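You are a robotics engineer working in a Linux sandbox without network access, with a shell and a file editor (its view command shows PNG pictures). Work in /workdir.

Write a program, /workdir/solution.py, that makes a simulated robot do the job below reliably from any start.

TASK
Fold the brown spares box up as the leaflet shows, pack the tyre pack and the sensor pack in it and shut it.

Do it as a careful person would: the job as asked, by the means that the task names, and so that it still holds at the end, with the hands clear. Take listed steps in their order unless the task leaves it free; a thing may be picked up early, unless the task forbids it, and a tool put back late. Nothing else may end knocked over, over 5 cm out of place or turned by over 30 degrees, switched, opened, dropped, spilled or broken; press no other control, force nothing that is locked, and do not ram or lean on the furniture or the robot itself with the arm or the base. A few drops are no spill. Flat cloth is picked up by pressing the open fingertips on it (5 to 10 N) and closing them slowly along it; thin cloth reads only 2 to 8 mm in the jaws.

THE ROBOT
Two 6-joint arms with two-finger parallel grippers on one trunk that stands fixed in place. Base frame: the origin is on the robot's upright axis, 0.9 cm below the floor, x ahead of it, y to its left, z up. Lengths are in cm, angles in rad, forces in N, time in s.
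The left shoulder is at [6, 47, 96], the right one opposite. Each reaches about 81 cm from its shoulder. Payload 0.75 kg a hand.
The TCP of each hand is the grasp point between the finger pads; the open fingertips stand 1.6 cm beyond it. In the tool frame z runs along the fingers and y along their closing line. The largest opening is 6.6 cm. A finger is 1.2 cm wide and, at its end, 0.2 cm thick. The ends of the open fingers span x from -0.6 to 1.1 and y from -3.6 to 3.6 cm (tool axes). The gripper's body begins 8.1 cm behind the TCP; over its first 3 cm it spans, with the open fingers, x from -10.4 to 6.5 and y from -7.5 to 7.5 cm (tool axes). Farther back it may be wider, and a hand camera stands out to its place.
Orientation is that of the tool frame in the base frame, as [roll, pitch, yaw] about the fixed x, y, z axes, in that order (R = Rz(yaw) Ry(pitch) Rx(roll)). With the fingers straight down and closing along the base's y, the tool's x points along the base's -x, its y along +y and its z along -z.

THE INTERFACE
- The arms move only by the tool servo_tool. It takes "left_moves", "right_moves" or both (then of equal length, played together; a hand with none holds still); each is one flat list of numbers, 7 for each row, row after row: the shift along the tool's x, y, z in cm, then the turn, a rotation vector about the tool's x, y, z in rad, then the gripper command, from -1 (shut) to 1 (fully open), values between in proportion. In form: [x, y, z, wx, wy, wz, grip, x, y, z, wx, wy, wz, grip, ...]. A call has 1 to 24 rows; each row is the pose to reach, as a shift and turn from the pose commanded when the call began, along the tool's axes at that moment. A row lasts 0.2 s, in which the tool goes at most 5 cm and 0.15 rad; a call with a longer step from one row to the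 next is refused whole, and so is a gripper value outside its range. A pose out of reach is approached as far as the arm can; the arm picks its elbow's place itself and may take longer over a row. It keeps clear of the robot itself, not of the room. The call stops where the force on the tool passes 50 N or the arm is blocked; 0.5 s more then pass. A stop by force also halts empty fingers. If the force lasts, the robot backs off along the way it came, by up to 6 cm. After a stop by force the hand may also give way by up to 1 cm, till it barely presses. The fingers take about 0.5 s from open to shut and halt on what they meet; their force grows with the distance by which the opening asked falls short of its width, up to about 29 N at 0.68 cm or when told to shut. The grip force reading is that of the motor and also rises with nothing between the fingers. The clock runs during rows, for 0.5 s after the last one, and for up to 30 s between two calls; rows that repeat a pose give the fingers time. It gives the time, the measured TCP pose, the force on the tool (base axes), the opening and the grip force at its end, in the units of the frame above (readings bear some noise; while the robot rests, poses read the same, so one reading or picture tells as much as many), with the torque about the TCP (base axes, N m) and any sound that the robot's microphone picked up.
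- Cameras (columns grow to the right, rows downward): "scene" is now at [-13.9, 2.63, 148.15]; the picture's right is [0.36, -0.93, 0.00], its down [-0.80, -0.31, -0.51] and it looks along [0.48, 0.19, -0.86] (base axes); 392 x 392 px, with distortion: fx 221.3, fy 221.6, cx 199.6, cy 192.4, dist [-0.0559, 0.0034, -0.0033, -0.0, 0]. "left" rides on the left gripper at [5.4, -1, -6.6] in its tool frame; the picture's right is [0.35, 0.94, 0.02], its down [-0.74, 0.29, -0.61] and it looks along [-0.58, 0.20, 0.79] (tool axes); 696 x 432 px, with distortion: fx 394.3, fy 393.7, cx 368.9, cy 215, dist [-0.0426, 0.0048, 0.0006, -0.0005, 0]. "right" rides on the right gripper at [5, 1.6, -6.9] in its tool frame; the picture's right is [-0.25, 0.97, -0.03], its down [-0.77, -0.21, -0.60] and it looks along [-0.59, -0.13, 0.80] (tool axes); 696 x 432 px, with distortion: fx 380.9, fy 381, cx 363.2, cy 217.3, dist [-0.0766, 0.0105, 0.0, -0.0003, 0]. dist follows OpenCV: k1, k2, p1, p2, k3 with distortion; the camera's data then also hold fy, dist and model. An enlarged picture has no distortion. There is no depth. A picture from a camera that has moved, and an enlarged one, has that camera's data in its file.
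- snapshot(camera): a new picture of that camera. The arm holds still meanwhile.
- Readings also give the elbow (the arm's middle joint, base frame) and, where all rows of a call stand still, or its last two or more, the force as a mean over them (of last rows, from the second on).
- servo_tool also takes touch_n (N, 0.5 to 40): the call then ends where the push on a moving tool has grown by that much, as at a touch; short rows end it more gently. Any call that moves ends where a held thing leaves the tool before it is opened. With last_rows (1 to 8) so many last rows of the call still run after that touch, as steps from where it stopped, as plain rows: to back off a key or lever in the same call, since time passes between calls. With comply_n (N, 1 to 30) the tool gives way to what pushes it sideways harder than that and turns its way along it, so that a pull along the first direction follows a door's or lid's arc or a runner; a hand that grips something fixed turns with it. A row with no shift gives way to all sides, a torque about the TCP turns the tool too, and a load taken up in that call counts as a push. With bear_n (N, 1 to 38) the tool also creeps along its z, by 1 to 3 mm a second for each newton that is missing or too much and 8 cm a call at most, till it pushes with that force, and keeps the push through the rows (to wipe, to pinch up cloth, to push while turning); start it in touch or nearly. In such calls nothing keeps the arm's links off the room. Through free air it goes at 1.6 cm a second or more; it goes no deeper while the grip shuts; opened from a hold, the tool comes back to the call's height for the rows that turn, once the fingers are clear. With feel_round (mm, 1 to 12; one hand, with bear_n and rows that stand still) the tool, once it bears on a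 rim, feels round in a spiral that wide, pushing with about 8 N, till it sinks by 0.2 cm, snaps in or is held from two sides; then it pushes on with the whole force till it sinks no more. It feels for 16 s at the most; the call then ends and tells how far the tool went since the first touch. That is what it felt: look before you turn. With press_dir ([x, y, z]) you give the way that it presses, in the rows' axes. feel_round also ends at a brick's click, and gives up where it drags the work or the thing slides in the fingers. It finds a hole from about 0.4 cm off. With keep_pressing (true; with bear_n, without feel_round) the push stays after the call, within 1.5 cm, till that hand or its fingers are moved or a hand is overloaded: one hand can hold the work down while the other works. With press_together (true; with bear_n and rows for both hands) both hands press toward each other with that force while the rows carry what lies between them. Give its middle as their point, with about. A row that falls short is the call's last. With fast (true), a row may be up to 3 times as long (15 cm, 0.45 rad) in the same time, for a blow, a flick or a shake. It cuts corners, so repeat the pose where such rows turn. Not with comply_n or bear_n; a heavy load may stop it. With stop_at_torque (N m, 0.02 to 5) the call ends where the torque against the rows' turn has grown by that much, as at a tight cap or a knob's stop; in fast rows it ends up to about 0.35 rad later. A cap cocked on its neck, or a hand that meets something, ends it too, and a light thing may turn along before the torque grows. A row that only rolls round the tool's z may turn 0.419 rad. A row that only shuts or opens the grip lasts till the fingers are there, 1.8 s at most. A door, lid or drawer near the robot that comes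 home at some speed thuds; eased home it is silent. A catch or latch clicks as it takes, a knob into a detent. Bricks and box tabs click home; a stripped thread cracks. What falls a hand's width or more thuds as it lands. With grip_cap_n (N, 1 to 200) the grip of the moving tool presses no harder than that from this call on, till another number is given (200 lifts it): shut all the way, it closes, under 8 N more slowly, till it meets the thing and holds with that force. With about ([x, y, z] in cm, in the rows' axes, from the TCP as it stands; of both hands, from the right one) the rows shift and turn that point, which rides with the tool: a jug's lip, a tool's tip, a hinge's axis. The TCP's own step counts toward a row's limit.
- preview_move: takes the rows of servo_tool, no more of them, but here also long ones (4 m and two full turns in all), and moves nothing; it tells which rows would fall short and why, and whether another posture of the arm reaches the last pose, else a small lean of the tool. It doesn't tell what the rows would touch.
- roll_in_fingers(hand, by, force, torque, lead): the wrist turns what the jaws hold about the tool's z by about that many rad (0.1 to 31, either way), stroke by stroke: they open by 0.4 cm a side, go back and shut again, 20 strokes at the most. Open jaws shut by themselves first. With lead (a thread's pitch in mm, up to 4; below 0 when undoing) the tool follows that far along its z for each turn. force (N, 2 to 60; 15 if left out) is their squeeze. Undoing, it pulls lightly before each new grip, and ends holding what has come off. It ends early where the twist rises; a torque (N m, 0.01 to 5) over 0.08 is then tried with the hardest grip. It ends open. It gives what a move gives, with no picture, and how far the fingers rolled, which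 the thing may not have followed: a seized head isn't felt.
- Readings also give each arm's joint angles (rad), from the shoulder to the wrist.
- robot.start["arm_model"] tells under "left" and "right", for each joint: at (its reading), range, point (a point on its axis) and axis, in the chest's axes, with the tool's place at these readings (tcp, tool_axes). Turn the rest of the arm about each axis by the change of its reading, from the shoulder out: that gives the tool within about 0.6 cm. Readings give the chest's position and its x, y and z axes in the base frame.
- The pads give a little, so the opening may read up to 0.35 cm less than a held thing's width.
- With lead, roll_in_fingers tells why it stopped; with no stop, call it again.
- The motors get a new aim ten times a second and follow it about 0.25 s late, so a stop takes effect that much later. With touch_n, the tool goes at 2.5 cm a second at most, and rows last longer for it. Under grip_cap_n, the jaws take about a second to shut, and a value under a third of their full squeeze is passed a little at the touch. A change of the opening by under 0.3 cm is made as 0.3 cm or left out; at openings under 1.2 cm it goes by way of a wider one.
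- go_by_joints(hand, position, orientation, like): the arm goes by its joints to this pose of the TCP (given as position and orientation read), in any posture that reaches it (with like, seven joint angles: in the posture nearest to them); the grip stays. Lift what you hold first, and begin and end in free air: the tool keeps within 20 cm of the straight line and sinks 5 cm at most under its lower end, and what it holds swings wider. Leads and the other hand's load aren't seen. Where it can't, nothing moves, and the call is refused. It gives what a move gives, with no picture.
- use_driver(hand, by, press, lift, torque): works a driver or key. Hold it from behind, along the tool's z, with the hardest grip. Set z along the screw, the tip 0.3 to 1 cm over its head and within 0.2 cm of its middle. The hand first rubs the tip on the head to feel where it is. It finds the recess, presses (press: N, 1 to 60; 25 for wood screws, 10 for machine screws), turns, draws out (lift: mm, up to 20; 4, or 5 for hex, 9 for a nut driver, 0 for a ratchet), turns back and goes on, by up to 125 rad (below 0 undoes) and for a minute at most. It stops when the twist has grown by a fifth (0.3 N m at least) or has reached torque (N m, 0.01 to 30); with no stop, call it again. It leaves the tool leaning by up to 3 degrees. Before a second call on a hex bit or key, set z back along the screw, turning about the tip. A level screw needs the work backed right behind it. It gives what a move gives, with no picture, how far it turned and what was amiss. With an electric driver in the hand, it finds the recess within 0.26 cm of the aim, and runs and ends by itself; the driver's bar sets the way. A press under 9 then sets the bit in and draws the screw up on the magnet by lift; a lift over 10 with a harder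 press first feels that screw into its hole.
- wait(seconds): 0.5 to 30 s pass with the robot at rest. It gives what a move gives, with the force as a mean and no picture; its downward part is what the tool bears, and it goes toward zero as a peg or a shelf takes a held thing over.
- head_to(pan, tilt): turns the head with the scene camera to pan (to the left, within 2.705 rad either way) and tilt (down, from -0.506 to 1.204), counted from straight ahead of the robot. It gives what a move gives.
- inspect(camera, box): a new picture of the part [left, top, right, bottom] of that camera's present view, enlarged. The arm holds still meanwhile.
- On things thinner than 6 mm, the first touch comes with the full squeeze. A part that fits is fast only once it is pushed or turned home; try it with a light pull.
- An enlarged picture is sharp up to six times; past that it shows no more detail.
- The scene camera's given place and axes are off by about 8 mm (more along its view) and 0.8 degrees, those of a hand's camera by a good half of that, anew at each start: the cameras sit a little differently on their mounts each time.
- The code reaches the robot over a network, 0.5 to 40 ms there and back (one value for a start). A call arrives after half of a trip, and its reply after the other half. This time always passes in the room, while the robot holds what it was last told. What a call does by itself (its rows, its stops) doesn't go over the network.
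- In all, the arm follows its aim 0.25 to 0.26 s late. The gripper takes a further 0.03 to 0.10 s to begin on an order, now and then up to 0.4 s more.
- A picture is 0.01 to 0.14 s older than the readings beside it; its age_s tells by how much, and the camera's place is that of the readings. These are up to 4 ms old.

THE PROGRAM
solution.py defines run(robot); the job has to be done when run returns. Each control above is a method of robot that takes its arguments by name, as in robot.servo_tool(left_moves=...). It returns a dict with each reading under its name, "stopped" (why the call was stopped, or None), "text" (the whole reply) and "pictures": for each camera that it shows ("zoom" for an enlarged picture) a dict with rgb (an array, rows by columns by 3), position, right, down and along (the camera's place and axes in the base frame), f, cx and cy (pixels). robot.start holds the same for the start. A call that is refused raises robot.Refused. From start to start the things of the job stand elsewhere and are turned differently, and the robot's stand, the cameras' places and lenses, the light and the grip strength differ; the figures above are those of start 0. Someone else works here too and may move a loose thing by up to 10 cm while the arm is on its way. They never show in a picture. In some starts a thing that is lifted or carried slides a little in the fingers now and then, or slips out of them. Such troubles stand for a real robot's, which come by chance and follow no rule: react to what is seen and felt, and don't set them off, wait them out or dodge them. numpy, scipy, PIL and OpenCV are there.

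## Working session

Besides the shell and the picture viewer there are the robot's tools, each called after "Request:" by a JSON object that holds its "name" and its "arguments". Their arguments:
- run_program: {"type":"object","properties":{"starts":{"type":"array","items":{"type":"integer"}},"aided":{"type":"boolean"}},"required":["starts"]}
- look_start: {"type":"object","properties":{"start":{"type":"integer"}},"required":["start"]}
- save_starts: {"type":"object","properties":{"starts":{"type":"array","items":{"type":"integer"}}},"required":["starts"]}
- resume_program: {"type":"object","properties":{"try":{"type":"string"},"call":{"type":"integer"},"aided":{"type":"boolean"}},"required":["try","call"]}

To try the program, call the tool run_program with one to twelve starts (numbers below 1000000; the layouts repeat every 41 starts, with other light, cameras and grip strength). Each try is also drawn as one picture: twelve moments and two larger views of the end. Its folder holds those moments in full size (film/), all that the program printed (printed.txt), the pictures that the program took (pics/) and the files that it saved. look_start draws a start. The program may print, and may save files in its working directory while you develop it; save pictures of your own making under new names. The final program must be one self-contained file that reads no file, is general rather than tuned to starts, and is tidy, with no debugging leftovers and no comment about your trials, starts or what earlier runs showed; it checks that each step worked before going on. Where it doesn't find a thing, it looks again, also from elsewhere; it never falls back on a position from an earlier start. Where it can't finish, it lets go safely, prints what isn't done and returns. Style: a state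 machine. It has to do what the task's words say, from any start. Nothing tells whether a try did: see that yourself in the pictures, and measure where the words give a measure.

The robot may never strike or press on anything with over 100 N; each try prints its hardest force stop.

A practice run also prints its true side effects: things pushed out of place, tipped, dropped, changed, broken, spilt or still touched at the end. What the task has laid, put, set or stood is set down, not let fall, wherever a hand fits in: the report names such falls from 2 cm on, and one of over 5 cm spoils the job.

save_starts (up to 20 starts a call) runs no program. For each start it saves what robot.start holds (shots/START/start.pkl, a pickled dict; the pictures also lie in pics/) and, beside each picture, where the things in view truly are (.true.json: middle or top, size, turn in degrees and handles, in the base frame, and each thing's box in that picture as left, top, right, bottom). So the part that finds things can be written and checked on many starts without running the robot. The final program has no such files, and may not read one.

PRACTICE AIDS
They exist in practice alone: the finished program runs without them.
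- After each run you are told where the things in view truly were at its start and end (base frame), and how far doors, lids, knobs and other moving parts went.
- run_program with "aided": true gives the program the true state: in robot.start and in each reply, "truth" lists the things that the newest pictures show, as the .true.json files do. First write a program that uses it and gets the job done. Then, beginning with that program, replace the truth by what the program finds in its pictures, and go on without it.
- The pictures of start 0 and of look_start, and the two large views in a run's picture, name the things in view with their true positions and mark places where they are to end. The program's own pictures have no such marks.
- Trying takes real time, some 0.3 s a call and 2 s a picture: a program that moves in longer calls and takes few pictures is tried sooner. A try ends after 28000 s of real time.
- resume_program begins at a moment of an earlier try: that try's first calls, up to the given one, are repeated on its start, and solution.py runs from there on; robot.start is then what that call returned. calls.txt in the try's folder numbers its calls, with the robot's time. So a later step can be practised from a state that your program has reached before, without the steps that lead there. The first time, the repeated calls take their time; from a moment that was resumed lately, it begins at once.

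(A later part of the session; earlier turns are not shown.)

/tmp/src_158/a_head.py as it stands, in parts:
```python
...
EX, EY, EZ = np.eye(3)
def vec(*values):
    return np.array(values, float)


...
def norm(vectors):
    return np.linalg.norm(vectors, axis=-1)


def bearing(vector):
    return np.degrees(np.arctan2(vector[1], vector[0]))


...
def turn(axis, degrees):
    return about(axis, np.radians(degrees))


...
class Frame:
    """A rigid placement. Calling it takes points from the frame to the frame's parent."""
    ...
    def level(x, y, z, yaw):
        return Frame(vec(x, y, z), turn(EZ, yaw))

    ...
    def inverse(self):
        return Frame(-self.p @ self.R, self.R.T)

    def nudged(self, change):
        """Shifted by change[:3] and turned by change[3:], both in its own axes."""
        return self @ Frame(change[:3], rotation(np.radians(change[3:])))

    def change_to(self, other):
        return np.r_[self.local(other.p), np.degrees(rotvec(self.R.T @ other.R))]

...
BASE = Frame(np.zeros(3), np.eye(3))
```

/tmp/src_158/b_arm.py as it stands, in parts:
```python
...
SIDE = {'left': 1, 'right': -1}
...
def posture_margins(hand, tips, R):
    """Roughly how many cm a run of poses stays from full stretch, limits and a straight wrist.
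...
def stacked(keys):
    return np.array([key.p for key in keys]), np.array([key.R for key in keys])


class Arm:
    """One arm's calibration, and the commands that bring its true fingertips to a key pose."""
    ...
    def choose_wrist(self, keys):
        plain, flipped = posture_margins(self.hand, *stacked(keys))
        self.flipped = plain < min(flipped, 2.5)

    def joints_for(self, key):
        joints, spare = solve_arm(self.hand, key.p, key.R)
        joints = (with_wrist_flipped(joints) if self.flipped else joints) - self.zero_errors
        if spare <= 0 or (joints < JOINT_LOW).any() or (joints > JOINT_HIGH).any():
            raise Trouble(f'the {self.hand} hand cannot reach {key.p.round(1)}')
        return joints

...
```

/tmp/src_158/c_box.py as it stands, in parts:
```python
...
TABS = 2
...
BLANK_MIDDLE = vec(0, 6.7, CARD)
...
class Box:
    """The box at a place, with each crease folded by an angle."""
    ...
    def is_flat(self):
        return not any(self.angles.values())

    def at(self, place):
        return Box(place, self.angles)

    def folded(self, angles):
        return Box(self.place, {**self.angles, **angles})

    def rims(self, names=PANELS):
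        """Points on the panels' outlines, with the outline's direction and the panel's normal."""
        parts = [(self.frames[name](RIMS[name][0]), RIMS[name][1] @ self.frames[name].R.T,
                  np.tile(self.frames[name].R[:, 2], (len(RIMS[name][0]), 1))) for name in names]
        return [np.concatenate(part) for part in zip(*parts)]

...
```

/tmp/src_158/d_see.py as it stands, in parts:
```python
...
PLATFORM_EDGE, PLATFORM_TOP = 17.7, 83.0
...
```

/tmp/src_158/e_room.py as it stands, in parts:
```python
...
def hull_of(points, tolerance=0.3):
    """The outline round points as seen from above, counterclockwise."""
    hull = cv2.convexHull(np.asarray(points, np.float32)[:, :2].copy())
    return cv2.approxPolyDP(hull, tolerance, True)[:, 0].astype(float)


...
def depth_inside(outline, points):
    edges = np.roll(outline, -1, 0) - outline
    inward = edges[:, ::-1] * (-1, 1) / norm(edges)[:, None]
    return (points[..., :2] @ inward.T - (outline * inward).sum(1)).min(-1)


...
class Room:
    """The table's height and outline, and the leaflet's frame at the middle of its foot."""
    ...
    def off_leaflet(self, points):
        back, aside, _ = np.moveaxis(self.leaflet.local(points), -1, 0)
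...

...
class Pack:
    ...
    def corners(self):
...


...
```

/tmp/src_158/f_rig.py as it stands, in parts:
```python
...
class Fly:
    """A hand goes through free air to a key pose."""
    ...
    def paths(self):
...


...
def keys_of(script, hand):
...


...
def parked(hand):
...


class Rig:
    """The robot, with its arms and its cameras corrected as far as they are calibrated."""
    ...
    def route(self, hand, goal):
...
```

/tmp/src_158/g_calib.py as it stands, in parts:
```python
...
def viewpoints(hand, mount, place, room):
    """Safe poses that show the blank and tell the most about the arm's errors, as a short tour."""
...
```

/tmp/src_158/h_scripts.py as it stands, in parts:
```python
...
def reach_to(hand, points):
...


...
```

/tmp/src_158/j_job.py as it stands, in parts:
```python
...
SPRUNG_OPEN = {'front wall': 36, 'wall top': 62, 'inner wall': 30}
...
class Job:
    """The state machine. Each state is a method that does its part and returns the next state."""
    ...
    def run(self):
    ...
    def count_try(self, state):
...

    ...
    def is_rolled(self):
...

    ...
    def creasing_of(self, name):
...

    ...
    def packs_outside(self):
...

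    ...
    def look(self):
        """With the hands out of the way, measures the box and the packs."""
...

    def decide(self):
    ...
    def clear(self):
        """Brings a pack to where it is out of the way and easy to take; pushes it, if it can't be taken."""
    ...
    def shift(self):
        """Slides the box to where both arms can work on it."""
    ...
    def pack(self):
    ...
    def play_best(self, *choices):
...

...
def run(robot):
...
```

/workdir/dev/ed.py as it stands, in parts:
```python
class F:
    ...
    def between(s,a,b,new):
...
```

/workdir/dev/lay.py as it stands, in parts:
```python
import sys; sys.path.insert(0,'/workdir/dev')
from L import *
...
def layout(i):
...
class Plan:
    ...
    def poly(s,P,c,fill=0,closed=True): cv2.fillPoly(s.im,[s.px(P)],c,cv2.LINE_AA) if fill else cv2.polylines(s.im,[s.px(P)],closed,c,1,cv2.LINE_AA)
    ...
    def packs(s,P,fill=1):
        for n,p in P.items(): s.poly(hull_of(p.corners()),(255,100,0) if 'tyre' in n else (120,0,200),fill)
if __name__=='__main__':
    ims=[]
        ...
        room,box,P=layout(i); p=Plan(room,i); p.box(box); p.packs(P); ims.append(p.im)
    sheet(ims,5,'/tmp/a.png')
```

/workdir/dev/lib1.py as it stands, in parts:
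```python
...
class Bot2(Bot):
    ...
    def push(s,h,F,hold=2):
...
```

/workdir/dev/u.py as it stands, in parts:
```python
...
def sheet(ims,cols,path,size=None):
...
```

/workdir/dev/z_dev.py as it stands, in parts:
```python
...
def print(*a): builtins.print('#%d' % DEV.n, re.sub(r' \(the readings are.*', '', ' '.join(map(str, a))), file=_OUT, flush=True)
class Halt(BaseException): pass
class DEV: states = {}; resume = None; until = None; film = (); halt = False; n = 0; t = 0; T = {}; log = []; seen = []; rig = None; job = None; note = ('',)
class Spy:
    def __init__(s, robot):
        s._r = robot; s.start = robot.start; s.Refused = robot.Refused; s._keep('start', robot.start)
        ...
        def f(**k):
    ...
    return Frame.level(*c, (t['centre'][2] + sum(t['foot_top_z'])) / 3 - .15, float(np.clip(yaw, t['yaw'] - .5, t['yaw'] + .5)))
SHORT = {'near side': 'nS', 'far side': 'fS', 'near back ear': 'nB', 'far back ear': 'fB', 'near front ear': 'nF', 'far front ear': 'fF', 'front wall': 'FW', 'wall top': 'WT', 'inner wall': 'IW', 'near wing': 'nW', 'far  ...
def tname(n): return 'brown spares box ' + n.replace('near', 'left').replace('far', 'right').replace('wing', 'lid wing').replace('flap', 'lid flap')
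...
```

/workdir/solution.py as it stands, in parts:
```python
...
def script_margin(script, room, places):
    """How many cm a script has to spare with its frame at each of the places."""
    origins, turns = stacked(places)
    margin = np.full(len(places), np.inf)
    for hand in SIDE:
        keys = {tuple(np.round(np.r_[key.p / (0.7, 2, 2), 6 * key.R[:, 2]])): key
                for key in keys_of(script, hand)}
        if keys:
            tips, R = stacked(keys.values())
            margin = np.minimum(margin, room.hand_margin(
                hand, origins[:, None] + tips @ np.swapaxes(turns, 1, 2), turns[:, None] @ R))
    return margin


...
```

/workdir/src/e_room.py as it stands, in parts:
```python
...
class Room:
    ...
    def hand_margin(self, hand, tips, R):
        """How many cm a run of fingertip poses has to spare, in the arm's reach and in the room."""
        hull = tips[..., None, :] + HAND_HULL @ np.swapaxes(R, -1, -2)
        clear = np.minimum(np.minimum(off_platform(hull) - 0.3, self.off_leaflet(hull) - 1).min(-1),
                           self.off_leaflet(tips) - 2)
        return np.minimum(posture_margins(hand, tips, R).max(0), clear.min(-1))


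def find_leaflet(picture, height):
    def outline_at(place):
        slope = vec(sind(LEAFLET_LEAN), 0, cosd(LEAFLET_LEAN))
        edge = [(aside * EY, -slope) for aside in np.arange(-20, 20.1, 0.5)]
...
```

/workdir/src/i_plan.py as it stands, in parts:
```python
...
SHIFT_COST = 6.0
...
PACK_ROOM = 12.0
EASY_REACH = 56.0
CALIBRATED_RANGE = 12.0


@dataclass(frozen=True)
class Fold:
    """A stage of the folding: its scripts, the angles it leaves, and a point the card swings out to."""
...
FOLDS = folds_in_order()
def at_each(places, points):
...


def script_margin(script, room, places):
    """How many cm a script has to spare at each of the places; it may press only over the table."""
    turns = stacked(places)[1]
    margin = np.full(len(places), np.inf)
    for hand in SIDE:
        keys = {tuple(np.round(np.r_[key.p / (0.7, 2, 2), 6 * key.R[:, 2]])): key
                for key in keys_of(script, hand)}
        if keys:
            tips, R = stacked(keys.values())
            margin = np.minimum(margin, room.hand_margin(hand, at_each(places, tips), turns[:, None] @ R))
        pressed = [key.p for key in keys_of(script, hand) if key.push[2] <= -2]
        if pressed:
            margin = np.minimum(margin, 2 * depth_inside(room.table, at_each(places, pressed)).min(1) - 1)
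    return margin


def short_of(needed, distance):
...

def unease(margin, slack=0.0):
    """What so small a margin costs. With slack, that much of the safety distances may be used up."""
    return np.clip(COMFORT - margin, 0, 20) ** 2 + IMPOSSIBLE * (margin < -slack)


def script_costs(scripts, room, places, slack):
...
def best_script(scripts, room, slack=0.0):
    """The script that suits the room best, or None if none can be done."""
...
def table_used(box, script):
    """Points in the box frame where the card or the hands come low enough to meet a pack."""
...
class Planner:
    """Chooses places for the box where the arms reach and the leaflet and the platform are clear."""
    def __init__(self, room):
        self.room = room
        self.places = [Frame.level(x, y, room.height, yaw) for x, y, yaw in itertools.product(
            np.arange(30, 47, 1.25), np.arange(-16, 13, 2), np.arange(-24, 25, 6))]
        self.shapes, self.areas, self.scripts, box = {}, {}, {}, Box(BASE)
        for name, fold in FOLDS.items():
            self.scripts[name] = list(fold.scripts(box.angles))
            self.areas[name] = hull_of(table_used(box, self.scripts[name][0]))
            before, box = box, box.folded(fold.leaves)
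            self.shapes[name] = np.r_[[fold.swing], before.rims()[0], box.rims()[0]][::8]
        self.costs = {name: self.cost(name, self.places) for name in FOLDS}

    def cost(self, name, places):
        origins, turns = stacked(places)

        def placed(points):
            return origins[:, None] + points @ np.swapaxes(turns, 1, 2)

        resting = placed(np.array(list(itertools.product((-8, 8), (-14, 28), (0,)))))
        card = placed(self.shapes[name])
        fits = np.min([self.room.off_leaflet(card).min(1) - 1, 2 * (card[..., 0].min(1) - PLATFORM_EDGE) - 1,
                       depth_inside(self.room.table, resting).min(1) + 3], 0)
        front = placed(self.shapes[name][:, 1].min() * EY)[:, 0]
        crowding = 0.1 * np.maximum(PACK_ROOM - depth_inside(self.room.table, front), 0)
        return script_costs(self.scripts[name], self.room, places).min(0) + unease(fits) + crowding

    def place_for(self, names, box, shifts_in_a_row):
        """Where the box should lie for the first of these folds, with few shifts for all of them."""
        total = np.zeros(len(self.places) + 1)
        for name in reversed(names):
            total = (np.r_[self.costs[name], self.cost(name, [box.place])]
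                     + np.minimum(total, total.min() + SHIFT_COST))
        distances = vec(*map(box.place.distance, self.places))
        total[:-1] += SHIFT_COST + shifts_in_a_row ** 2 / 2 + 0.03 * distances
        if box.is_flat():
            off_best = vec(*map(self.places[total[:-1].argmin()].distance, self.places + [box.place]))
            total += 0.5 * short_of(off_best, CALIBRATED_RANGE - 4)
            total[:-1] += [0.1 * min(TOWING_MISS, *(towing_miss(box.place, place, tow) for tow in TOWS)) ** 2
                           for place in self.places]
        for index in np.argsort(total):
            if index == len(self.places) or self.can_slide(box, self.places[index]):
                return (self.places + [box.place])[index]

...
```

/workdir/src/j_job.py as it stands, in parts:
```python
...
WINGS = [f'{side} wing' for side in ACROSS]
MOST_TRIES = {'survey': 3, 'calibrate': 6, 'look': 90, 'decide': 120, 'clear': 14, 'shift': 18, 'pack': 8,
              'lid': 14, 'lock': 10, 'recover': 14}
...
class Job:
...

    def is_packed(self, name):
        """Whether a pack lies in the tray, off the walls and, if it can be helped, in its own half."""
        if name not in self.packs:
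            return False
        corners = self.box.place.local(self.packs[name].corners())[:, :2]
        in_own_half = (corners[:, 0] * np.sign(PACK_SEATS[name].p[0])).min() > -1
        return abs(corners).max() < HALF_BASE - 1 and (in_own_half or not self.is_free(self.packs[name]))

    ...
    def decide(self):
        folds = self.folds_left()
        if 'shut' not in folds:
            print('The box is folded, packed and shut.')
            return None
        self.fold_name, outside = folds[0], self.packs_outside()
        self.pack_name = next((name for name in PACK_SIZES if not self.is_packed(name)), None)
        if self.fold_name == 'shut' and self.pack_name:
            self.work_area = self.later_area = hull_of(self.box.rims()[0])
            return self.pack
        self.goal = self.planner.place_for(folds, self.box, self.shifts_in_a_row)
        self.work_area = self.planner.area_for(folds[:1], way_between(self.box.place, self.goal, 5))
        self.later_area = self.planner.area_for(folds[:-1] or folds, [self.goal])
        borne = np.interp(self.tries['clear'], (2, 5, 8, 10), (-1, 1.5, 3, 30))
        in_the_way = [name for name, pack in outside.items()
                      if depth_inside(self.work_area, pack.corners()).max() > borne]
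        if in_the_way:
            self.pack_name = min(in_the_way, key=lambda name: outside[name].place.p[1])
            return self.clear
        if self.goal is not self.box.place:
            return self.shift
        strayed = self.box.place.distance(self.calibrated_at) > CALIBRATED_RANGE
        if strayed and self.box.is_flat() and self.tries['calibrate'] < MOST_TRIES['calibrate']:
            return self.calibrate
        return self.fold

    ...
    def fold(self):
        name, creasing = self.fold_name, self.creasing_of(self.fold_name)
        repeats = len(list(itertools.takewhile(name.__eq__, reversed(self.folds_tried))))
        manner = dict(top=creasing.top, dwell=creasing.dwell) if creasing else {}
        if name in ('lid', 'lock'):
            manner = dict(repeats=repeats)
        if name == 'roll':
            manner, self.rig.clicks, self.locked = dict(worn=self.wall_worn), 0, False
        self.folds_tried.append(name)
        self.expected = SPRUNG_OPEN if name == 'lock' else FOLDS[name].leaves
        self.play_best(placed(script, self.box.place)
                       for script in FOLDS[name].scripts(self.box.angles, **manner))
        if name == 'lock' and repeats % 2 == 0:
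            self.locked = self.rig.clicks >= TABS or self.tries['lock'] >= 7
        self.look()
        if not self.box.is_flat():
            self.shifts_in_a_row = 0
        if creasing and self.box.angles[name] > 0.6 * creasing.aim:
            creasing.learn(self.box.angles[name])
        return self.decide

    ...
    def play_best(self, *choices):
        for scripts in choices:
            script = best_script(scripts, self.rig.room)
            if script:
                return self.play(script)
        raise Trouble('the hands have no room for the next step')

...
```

```bash
cd /workdir && cat > /tmp/e2.py <<'E'
import sys; sys.path.insert(0,'dev'); from ed import F
with F('e') as f:
    f.sub('''        return np.minimum(posture_margins(hand, tips, R).max(0), clear.min(-1))
''','''        return np.minimum(posture_margins(hand, tips, R).max(0), clear.min(-1))

    def support_margin(self, points):
        """Positive where the table bears a push at these points, or where they are above the box."""
        return np.maximum(2 * depth_inside(self.table, points) - 1, points[..., 2] - self.height - 8).min(-1)
''')
with F('i') as f:
    f.sub('''at each of the places; it may press only over the table."""''','''with its frame at each of the places."""''')
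    f.sub('2 * depth_inside(room.table, at_each(places, pressed)).min(1) - 1','room.support_margin(at_each(places, pressed))')
    f.between('''        self.places = [Frame''','''        distances = vec(''','''        self.places = [Frame.level(x, y, room.height, yaw) for x, y, yaw in itertools.product(
            np.arange(30, 48, 1.25), np.arange(-30, 13, 2), np.arange(-24, 25, 6))]
        self.shapes, self.areas, self.scripts, box = {}, {}, {}, Box(BASE)
        for name, fold in FOLDS.items():
            self.scripts[name] = list(fold.scripts(box.angles))
            self.areas[name] = hull_of(table_used(box, self.scripts[name][0]))
            before, box = box, box.folded(fold.leaves)
            self.shapes[name] = np.r_[[fold.swing], before.rims()[0], box.rims()[0]][::8]
        self.costs = {name: self.cost(name, self.places) for name in FOLDS}

    def cost(self, name, places, scripts=None, slack=0.0):
        room, card = self.room, at_each(places, self.shapes[name])
        fits = np.min([room.off_leaflet(card).min(1) - 1, 2 * (card[..., 0].min(1) - PLATFORM_EDGE) - 1,
                       depth_inside(room.table, at_each(places, RESTING_CORNERS)).min(1) + OVERHANG], 0)
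        front = at_each(places, [self.shapes[name][:, 1].min() * EY])[:, 0]
        crowding = 0.1 * short_of(PACK_ROOM, depth_inside(room.table, front))
        remoteness = 0.15 * short_of(abs(stacked(places)[0][:, 1]), MIDDLE_STRIP)
        return (script_costs(scripts or self.scripts[name], room, places, slack).min(0)
                + unease(fits, slack) + crowding + remoteness)

    def place_for(self, names, scripts, box, shifts_in_a_row):
        """Where the box should lie for the first fold's scripts, with few shifts for all of the folds."""
        costs = [self.cost(names[0], self.places + [box.place], scripts, slack_after(shifts_in_a_row)),
                 *(np.r_[self.costs[name], self.cost(name, [box.place])] for name in names[1:])]
        total = np.zeros(len(self.places) + 1)
        for cost in reversed(costs):
            total = cost + np.minimum(total, total.min() + SHIFT_COST)
''')
    f.sub('''CALIBRATED_RANGE = 12.0
''','''CALIBRATED_RANGE = 12.0
MIDDLE_STRIP = 16.0
RESTING_CORNERS = list(itertools.product((-8, 8), (-8, 28), (0,)))
OVERHANG = 5.0
''')
    f.sub('''def unease(margin, slack=0.0):
    """What so small a margin costs. With slack, that much of the safety distances may be used up."""
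''','''def slack_after(shifts_in_a_row):
    """How much of the safety distances may be used up, when the box won't come to a better place."""
    return np.interp(shifts_in_a_row, (3, 7), (0, 0.8))


def unease(margin, slack):
''')
with F('j') as f:
    f.sub('''        self.goal = self.planner.place_for(folds, self.box, self.shifts_in_a_row)''','''        self.goal = self.planner.place_for(folds, self.fold_scripts(), self.box, self.shifts_in_a_row)''')
    f.between('''        name, creasing = self.fold_name, self.creasing_of(self.fold_name)
        repeats''','''        self.look()
        if not self.box.is_flat''','''        name, creasing, scripts = self.fold_name, self.creasing_of(self.fold_name), self.fold_scripts()
        presses_home = name == 'lock' and self.repeats() % 2 == 0
        if name == 'roll':
            self.rig.clicks, self.locked = 0, False
        self.folds_tried.append(name)
        self.expected = SPRUNG_OPEN if name == 'lock' else FOLDS[name].leaves
        self.play_best(placed(script, self.box.place) for script in scripts)
        if presses_home:
            self.locked = self.rig.clicks >= TABS or self.tries['lock'] >= 7
''')
    f.sub('''    def is_packed(self, name):''','''    def repeats(self):
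        """How often in a row the next fold has just been tried."""
        return len(list(itertools.takewhile(self.fold_name.__eq__, reversed(self.folds_tried))))

    def fold_scripts(self):
        name, creasing = self.fold_name, self.creasing_of(self.fold_name)
        manner = dict(top=creasing.top, dwell=creasing.dwell) if creasing else {}
        if name in ('lid', 'lock'):
            manner = dict(repeats=self.repeats())
        if name == 'roll':
            manner = dict(worn=self.wall_worn)
        return list(FOLDS[name].scripts(self.box.angles, **manner))

    def is_packed(self, name):''')
    f.sub('''            script = best_script(scripts, self.rig.room)
            if script:''','''            script = best_script(scripts, self.rig.room, slack_after(self.shifts_in_a_row))
            if script:''')
E
python3 /tmp/e2.py; cat > dev/sim.py <<'E'
# plans a whole job offline, with noisy shifts, folds and pushes
import sys; sys.path.insert(0,'/workdir/dev')
from lay import *
import L
def fake(room):
    r=Rig.__new__(Rig); r.room=room; r.arms={h:Arm(h) for h in SIDE}
    for h,a in r.arms.items(): a.read_joints=a.joints_for(parked(h))
    return r
def go(r,h,key,more,o,nm):
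    a=r.arms[h]; a.choose_wrist([key,*more]); g=a.joints_for(key)
    try: r.route(h,g)
    except Trouble: o.append('NOWAY:%s:%s'%(h[0],nm) if nm!='cal' else '-'); return False
    a.read_joints=g; return True
def flights(room,s,o,nm):
    r=fake(room)
    for st in [*s,*(Fly(h,parked(h)) for h in SIDE)]:
        if isinstance(st,Fly): go(r,st.hand,st.key,keys_of(s,st.hand) if st.key.p[2]!=98 else (),o,nm)
        for h,p in st.paths.items(): r.arms[h].read_joints=r.arms[h].joints_for(p[-1])
    m=script_margin(s,room,[BASE])[0]
    if m<0: o.append('NEG:%s:%.1f'%(nm,m))
M={'left':Frame(vec(5.4,-1,-6.6),Rotation.from_matrix(np.array([[.35,.94,.02],[-.74,.29,-.61],[-.58,.2,.79]]).T).as_matrix()),'right':Frame(vec(5,1.6,-6.9),Rotation.from_matrix(np.array([[-.25,.97,-.03],[-.77,-.21,-.6],[-.59,-.13,.8]]).T).as_matrix())}
def tour(room,box,o):
    r=fake(room); o.append('CAL')
    for h in SIDE:
        for k in [*viewpoints(h,M[h],box.place,room),parked(h)]: go(r,h,k,(),o,'cal' if k.p[2]!=98 else 'calpark')
def sim(i,jit=0,seed=0,stop=None):
    room,box,P=layout(i); rs=np.random.RandomState(i+100*seed)
    D=Frame.level(*box.place.p,0); D=D@Frame.level(*(jit+.15)*vec(rs.uniform(-2,2),rs.uniform(-4,4),0,rs.uniform(-4,4)))@D.inverse()
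    tb=D(np.c_[room.table,0*room.table[:,0]])[:,:2]; tb[:,0]=np.where(room.table[:,0]<25.5,room.table[:,0],np.maximum(tb[:,0],24))
    room=Room(room.height,hull_of(tb),D@room.leaflet); box=box.at(D@box.place); P={n:replace(p,place=D@p.place@Frame.level(0,0,0,rs.uniform(0,180)*(jit>0))) for n,p in P.items()}
    if seed%2: a,b=P; P={a:replace(P[a],place=P[b].place),b:replace(P[b],place=P[a].place)}
    real=L.Rig; L.Rig=lambda r:None; j=Job(None); L.Rig=real
    j.packs=dict(P); moved=rs.rand()<.5 or not seed; j.box=box; j.planner=Planner(room); j.calibrated_at=box.place; j.look=lambda:None
    played=[]; j.rig=types.SimpleNamespace(room=room,clicks=0,play=lambda s,c=None:(played.append(s),setattr(j.rig,'clicks',2),flights(room,s,o,j.fold_name if nm=='fold' else nm))); pl=Plan(room,'%d/%d'%(i,seed)); pl.box(box,(235,215,180)); pl.packs(P,0); o=[]; t0=time.time()
    def touched():
        for n,p in j.packs_outside().items():
            d=depth_inside(j.work_area,p.corners()).max()
            if d>0: o.append('TOUCH%s%.0f'%(n[0],d))
    for k in range(120):
        st=j.decide(); nm=st and st.__name__
        if not st: break
        if stop and stop(j,nm): return j
        if not moved and nm in ('clear','pack'):
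            moved=True; p=j.packs[j.pack_name]
            for _ in range(20):
                q=replace(p,place=Frame(p.place.p+turn(EZ,rs.uniform(0,360))@EX*rs.uniform(4,10),p.place.R))
                if depth_inside(room.table,q.corners()).min()>0 and depth_inside(hull_of(j.box.rims()[0]),q.corners()).max()<0 and min(reach_to(h,q.place.p) for h in SIDE)<70 and all(norm(o.place.p-q.place.p)>8 for o in j.packs.values() if o is not p): j.packs[j.pack_name]=q; o.append('M(%.0f,%.0f)'%tuple(q.place.p[:2])); break
            continue
        try:
            j.count_try(nm)
            if 'CAL' not in o: tour(room,j.box,o)
            if nm=='calibrate': j.calibrated_at=j.box.place; tour(room,j.box,o)
            elif nm=='shift':
                touched(); j.shift(); s=played[-1]; h=next(x.hand for x in s if isinstance(x,Fly))
                if j.box.is_flat() or len(s)>8: A,B=s[4].paths[h][0],s[-2].paths[h][0]; err=(1.2,1.2,4,.25); tag=h[0]+('t' if A.push[2]>-6 else 'b')
                else: A,*_,B=s[-2].paths[h]; err,tag=((.3,.3,1,.05),'') if j.is_rolled() else ((.5,.5,1.5,.25),'')
                end=Frame(B.p,B.R)@Frame(A.p,A.R).inverse()@j.box.place
                end=j.box.place.nudged(j.box.place.change_to(end)*(1-err[3]*rs.rand()**3)+rs.normal(0,1,6)*(err[0],err[1],0,0,0,err[2]))
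                j.box=j.box.at(Frame.level(*end.p[:2],room.height,end.yaw)); o.append('[%.0f %.0f %.0f]'%(*j.goal.p[:2],j.goal.yaw)+tag); pl.poly(hull_of(j.box.rims()[0]),(150,100,40))
                if room.off_leaflet(j.box.rims()[0]).min()<-.3: o.append('LEAF%.1f'%room.off_leaflet(j.box.rims()[0]).min())
                if depth_inside(room.table,j.box.place(BLANK_MIDDLE))<4: o.append('EDGE')
            elif nm=='fold':
                if j.fold_name in('far side','front'): pl.poly(j.work_area,(0,160,160))
                touched(); n=j.fold_name
                if o[-1][0]=='[' or o[-1]=='CAL': o.append(''.join(w[0] for w in n.split()))
                j.look=lambda:setattr(j,'box',j.box.folded({k:v+rs.uniform(-3,3)*(15<v<80 or 'ear' in k) for k,v in FOLDS[n].leaves.items()}).at(j.box.place.nudged(rs.normal(0,1,6)*(.2,.2,0,0,0,1))))
                j.fold(); j.look=lambda:None
            elif nm=='pack' and j.pack() is j.look: o.append('P')
            else:
                if nm=='pack': j.count_try('clear')
                j.clear(); s=played[-1]; h=s[0].hand; p=j.packs[j.pack_name]
                if len(s)>6:
                    A,B=s[3].paths[h][0],s[-2].paths[h][0]; e=Frame(B.p,B.R)@Frame(A.p,A.R).inverse()@p.place; q=e.p+rs.normal(0,.25,3); yaw=e.yaw; h='c'+h[0]*(h=='left')
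                else: a,b=s[3].paths[h][0].p,s[0].key.p; d=(a-b)*(1,1,0); q=a+3.5*d/norm(d)+rs.normal(0,.8,3); yaw=bearing(d)+90*rs.randint(2); h=h[0]
                pl.poly([p.place.p,q],(0,0,0),closed=False)
                j.packs[j.pack_name]=replace(p,place=Frame.level(*q[:2],room.height,yaw)); o.append(h.upper()+j.pack_name[0]+('(%.0f,%.0f)'%tuple(q[:2]) if V else '')); pl.packs({j.pack_name:j.packs[j.pack_name]})
                if depth_inside(room.table,q)<2: o.append('BRINK')
        except Trouble as t: o.append('TROUBLE %s %s'%(nm,t)); break
        except GiveUp as t: o.append('GIVEUP %s'%t); break
    line=' '.join(o); bad=re.search('TROUBLE|GIVEUP|NOWAY|NEG|TOUCH|LEAF|EDGE|BRINK',line) or j.tries['shift']>7 or j.tries['clear']>5
    if V or bad: print(i,seed,'%.0fs'%(time.time()-t0),line,flush=True)
    return pl.im,bool(bad),j.tries['shift'],j.tries['clear'],line.count('CAL')
V=len(sys.argv)>4
if __name__=='__main__':
    from multiprocessing import Pool
    with Pool(2) as p: R=p.starmap(sim,[(i,float(sys.argv[2]),s) for i in eval(sys.argv[1]) for s in eval(sys.argv[3])],1)
    print('n',len(R),'bad, shifts, clears, cals',np.mean([r[1:] for r in R],0))
    ims=[r[0] for r in R if V or r[1]][:20]
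    if ims: sheet(ims,5,'/tmp/a.png')
E
time python3 dev/sim.py "[28,29]" 0 "range(4)" v
```

```text
28 0 23s CAL Cs(36,-47) Ct(52,-38) [34 -18 6]rt Cs(50,-47) Ct(57,-39) [35 -24 6]rt CAL l Cs(64,-45) Ct(63,-35) [39 -28 18] fsl [39 -28 6] nsl [35 -16 6] fs [38 -12 12] ns TROUBLE fold the hands have no room for the next step
The box is folded, packed and shut.
28 1 32s M(37,-43) CAL Cs(51,-38) [34 -18 6]rt Ct(56,-47) Cs(57,-36) [35 -26 6]rt CAL l Ct(62,-46) Cs(61,-33) [39 -28 18] fsl [39 -28 6] [39 -30 6] nsl [35 -16 6] [35 -16 6] fs [38 -12 12] [38 -12 12] ns [30 -18 -18] nw [34 -12 6] fw P P
The box is folded, packed and shut.
28 2 30s M(33,-40) CAL Cs(51,-46) Ct(58,-38) [35 -24 6]rt [35 -26 6]rt CAL l Cs(65,-45) Ct(63,-35) [39 -28 18] [39 -28 18] fsl [39 -28 6] nsl [35 -16 6] fs [38 -12 12] ns [36 -10 6] nbe [30 -18 -18] nw [34 -12 6] fw [34 -6 6] l P P
The box is folded, packed and shut.
28 3 32s M(44,-41) CAL Ct(51,-47) Cs(54,-37) [34 -26 0]rt Ct(54,-47) [35 -26 6]rt [35 -26 6]rt [34 -30 6]rb [35 -26 6]rb Cs(59,-38) CAL l Ct(65,-45) TOUCHs0 [39 -30 18] TOUCHs0 [39 -28 6] [39 -28 6] nsl [34 -16 0] fs [38 -12 12] ns [36 -12 6] fwl [31 -16 -12] nw [34 -12 6] fw P P
The box is folded, packed and shut.
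29 0 32s CAL Ct(60,-18) Rs(47,-7) Cs(50,-25) [38 -2 12]lt Rs(50,-21) Cs(62,-8) Ct(63,-17) TOUCHt1 [42 -10 12]rt CAL TOUCHt1 TOUCHt1 Ct(64,-16) Ct(63,-18) Ct(64,-16) TOUCHt3 TOUCHs3 [48 -8 6] TOUCHt3 TOUCHs3 [48 -8 6] TOUCHt3 TOUCHs3 TOUCHt4 TOUCHs6 [44 10 0] TOUCHs0 [41 -8 6]rb fwl [45 -6 18] fw TOUCHt3 TOUCHs3 P Cs(54,-22) P
The box is folded, packed and shut.
29 1 35s M(46,-14) CAL Cs(57,-20) Rt(46,-8) Ct(61,-11) [38 -2 12]lt Cs(63,-17) Rt(57,-11) Ct(65,-6) [42 -10 12]rt CAL l Cs(62,-19) Cs(63,-17) Ct(64,-9) TOUCHt4 TOUCHs3 [48 -8 0] TOUCHt4 TOUCHs3 [48 -8 0] TOUCHt4 TOUCHs3 TOUCHt3 TOUCHs2 TOUCHt4 TOUCHs3 [44 10 0] TOUCHt1 [44 10 0]lb fs [41 -8 6]rb fwl [41 -8 6] f Ct(58,-8) P P
29 2 32s CAL Ct(60,-17) Rs(46,-9) Cs(49,-24) [38 -2 12]lt Cs(58,-7) Ct(64,-14) TOUCHs1 [41 -8 12]rt CAL TOUCHs1 Cs(62,-5) TOUCHt1 TOUCHs2 [46 -6 0] TOUCHt1 TOUCHs2 Rs(65,-5) TOUCHt2 [44 10 0] [44 10 0] fs [41 -8 6]rb fwl Ct(60,-17) P TROUBLE pack the hands have no room for the next step
The box is folded, packed and shut.
29 3 34s CAL Cs(57,-20) Rt(45,-7) Ct(62,-11) [38 -2 12]lt Cs(63,-17) Rt(56,-11) Ct(64,-8) [42 -10 12]rt CAL l TOUCHt0 Cs(29,7) TOUCHt2 [48 -8 6] TOUCHt2 Rt(69,-10) TOUCHs1 [44 10 0] fs TOUCHs0 Cs(60,-18) [41 -8 6]rb [41 -8 6] fwl [45 -6 18] fw TOUCHs4 Ct(48,-23) P P
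n 8 bad, shifts, clears, cals [1.   8.62 7.38 2.  ]
real	2m48.367s
user	5m0.637s
sys	0m17.540s
```

```bash
cd /workdir && cat > /tmp/t5.py <<'E'
import sys; sys.path.insert(0,'/workdir/dev')
from sim import *
import cProfile,pstats
cProfile.run('sim(20,0,0)','/tmp/p'); pstats.Stats('/tmp/p').sort_stats('cumtime').print_stats('src/|sim.py',22)
E
python3 /tmp/t5.py | cut -c1-130 | tail -28
```

```text
   List reduced from 467 to 217 due to restriction <'src/|sim.py'>
   List reduced from 217 to 22 due to restriction <22>

   ncalls  tottime  percall  cumtime  percall filename:lineno(function)
        1    0.013    0.013   34.664   34.664 /workdir/dev/sim.py:26(sim)
      318    0.038    0.000   20.127    0.063 /workdir/src/i_plan.py:132(cost)
       28    0.004    0.000   19.541    0.698 /workdir/src/j_job.py:175(decide)
       25    0.065    0.003   19.104    0.764 /workdir/src/i_plan.py:142(place_for)
     1682    0.716    0.000   18.767    0.011 /workdir/src/i_plan.py:60(script_margin)
      344    0.006    0.000   18.762    0.055 /workdir/src/i_plan.py:89(script_costs)
     5232    2.474    0.000   15.847    0.003 /workdir/src/e_room.py:45(hand_margin)
        1    0.011    0.011    9.739    9.739 /workdir/src/i_plan.py:120(__init__)
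     6430    0.518    0.000    8.618    0.001 /workdir/src/b_arm.py:63(posture_margins)
    89127    0.136    0.000    5.719    0.000 /workdir/src/a_head.py:111(distance)
   114439    1.921    0.000    5.581    0.000 /workdir/src/a_head.py:62(about)
    89158    0.214    0.000    4.829    0.000 /workdir/src/a_head.py:108(change_to)
     7902    1.917    0.000    4.824    0.001 /workdir/src/b_arm.py:40(solve_arm)
    13007    1.082    0.000    4.795    0.000 /workdir/src/e_room.py:33(off_leaflet)
    90718    0.886    0.000    3.831    0.000 /workdir/src/a_head.py:58(rotvec)
    79837    0.091    0.000    3.100    0.000 /workdir/src/a_head.py:69(turn)
    23073    0.053    0.000    2.736    0.000 /workdir/src/b_arm.py:90(attitude)
        2    0.001    0.000    2.406    1.203 /workdir/dev/sim.py:22(tour)
   102408    2.304    0.000    2.326    0.000 /workdir/src/a_head.py:98(local)
    74250    0.023    0.000    2.324    0.000 /workdir/src/i_plan.py:154(<genexpr>)
    59406    0.536    0.000    2.301    0.000 /workdir/src/h_scripts.py:531(towing_miss)
   351471    0.196    0.000    2.193    0.000 /workdir/src/a_head.py:46(norm)
```

```bash
cd /workdir && (OMP_NUM_THREADS=1 python3 dev/sim.py "[i for i in range(38) if i not in (28,29)]" 0 "(1,)" v > /tmp/sim1.txt 2>&1; grep -v "^The box" /tmp/sim1.txt | cut -c1-260)
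```

```text
Still running in the background as job /tmp/bash_jobs.1000/525ec5cce816 (pid 22544).
```

```bash
grep -v "^The box" /tmp/sim1.txt | cut -c1-260
```

```text
1 1 21s M(30,-18) CAL Ct(30,-36) Cs(47,-35) [40 -8 -6]rt CAL l [40 -8 0] fsl P P
0 1 24s CAL Cs(50,-24) Lt(44,-7) Ct(34,-27) [38 0 0]lt [36 -2 0]rt Ct(58,-16) CAL l [42 12 -6] nsl [38 -6 -6] f P P
3 1 16s CAL Cs(32,-33) [40 -6 -6]rt l [39 -6 -6] nfe P P
2 1 26s M(51,-3) CAL - Ct(64,-24) Rs(47,-10) Cs(60,-14) [40 -16 18]rt CAL l [40 -14 6] nsl Cs(62,-12) [40 0 12] ns [36 -14 -6] r [35 -10 6] fw P P
4 1 20s M(31,-31) CAL Ct(29,-35) Cs(51,-33) [40 -8 0]rt CAL l [40 -8 0] nsl [38 -8 -6] nw P P
5 1 23s CAL Ct(54,-23) Rs(45,-8) Cs(57,-13) [36 -4 -6]lt [35 0 6]rt CAL - [42 12 -6] nsl [39 -6 -6] f Ct(63,-21) P P
6 1 26s M(51,-18) CAL Cs(48,-25) Ct(30,-29) [35 0 6]rt CAL l Ct(60,-32) Cs(61,-21) [40 -14 6] nsl [40 -8 6] ns [40 -8 6] nw [35 -4 6] l P P
7 1 24s CAL Cs(30,-38) Ct(61,-34) [40 -16 18]rt [38 -14 12]rt Cs(60,-23) CAL l [41 -12 0] nsl [40 -8 6] fs [40 -10 0] nw [35 -4 6] fw P P
8 1 24s M(36,-29) CAL Ct(46,-27) [36 -2 -12]rt Cs(38,-36) Ct(48,-32) [35 -8 -6]rt CAL l [41 12 -6] nsl [38 -8 -6] ffe P P
9 1 24s M(58,-12) CAL [35 -2 6]rt Ct(51,-35) [35 -10 6]rt Ct(59,-33) [38 -16 12]rt CAL l Cs(63,-23) [42 -10 0] nsl [36 -4 6] fw P P
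10 1 27s M(47,-28) CAL - Cs(55,-33) [35 -18 6]rt Cs(29,-38) Ct(62,-32) [40 -16 18]rt Ct(64,-32) [42 -20 24]rt CAL TOUCHt0 TOUCHt0 [40 -14 6] nsl [39 -10 12] fs [31 -16 -18] nw [35 -6 6] fw P P
11 1 24s CAL Cs(42,-32) Ct(51,-27) [35 -4 6]rt Ct(53,-32) [35 -8 6]rt Cs(42,-35) CAL l [40 -8 0] nsl P P
12 1 23s M(56,-19) CAL Cs(50,-29) Ct(34,-29) [41 -2 -6]lt [41 -2 -6]rt CAL l Ct(30,-27) [38 -8 -6] nw Ct(58,-17) P P
13 1 26s M(34,-24) CAL - Ct(35,-32) [36 -2 0]rt Cs(50,-28) CAL l Ct(33,-36) Cs(51,-33) [40 -8 0] nsl P P
15 1 22s CAL Cs(51,-33) [40 -8 0]rt CAL l Ct(60,-27) [40 -8 0] fsl P P
14 1 30s CAL Ct(30,-37) [32 -6 0]rt CAL l Ct(61,-41) Rs(55,-21) Cs(63,-31) [41 -26 0] nsl [39 -14 18] [39 -10 12] fs [39 -10 12] ns [42 -26 6] nw [40 -20 18] fw [35 -10 6] l P P
17 1 21s M(59,-16) CAL Ct(30,-35) Cs(51,-33) [40 -8 0]rt CAL l P P
16 1 26s M(31,-20) CAL Cs(32,-31) Ct(49,-28) [35 -2 6]rt CAL l Cs(31,-35) Ct(51,-35) [40 -8 0] nsl P P
18 1 21s M(48,-31) CAL Ct(49,-36) [40 -8 0]rt l P P
19 1 26s CAL Ct(31,-43) Cs(55,-40) [40 -16 18]rt [38 -16 12]rt CAL l [42 -12 6] nsl [36 -10 6] fw P P
20 1 23s M(50,-24) CAL Cs(51,-33) Ct(36,-38) [40 -8 0]rt CAL l [40 -8 0] fsl P P
21 1 23s CAL Cs(33,-35) Ct(51,-35) [40 -8 0]rt CAL l [40 -8 0] nsl P P
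22 1 27s M(35,-26) CAL Cs(36,-32) Ct(46,-31) [40 -4 -24]rt Cs(36,-37) CAL l [41 8 -6] fsl [38 -6 -6] ffe P P
23 1 25s CAL Ct(59,-37) Cs(34,-41) [40 -16 18]rt [40 -16 18]rt CAL l [40 -8 0] nsl [38 -8 -6] nw P P
24 1 26s CAL Ct(30,-33) Cs(51,-31) [40 -6 -6]rt CAL l Ct(30,-36) [40 -8 0] fsl P P
25 1 24s M(39,-24) CAL Ct(33,-42) Cs(51,-40) [39 -14 12]rt CAL l [41 -12 0] nsl [36 -4 6] fw P P
26 1 25s CAL Cs(39,-36) Ct(50,-35) [40 -8 0]rt CAL l [40 -6 -6] nsl P P
27 1 24s CAL Ct(30,-35) Cs(52,-34) [40 -8 0]rt CAL l [40 -8 0] fsl [40 -8 0] nsl P P
30 1 25s M(45,-11) CAL Ct(51,-35) Cs(31,-30) [41 -6 12]rt Cs(32,-35) [40 -8 0]rt CAL l [38 -6 -6] nw P P
31 1 22s CAL Cs(45,-37) [40 -8 0]rt CAL - [38 -8 -6] nw P P
32 1 25s CAL Cs(28,-38) Ct(51,-34) [35 -10 0]rt CAL l [42 12 -6] nsl [39 -8 0] nfe [38 -6 -6] nw P P
33 1 34s M(34,-24) CAL Cs(33,-37) Ct(51,-30) [36 -8 -6]rt CAL l Ct(52,-38) [40 -12 6] [40 -12 6] fsl [41 -8 6] ns [36 -6 -6] nbe P P
34 1 25s M(47,-27) CAL Ct(55,-34) Cs(60,-25) [39 -10 6]rt CAL l [40 -8 0] nsl P P
35 1 23s CAL Cs(51,-33) Rt(59,-28) [40 -8 0]rt CAL l [40 -8 0] nsl P P
36 1 23s CAL Ct(52,-36) Cs(30,-34) [40 -8 0]rt CAL l [38 -6 -6] fwl P P
37 1 26s M(35,-19) CAL Cs(30,-33) Ct(51,-35) [40 -8 0]rt CAL l [40 -8 -6] nsl [38 -8 -6] nw P P
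n 36 bad, shifts, clears, cals [0.06 3.25 2.67 1.94]
```

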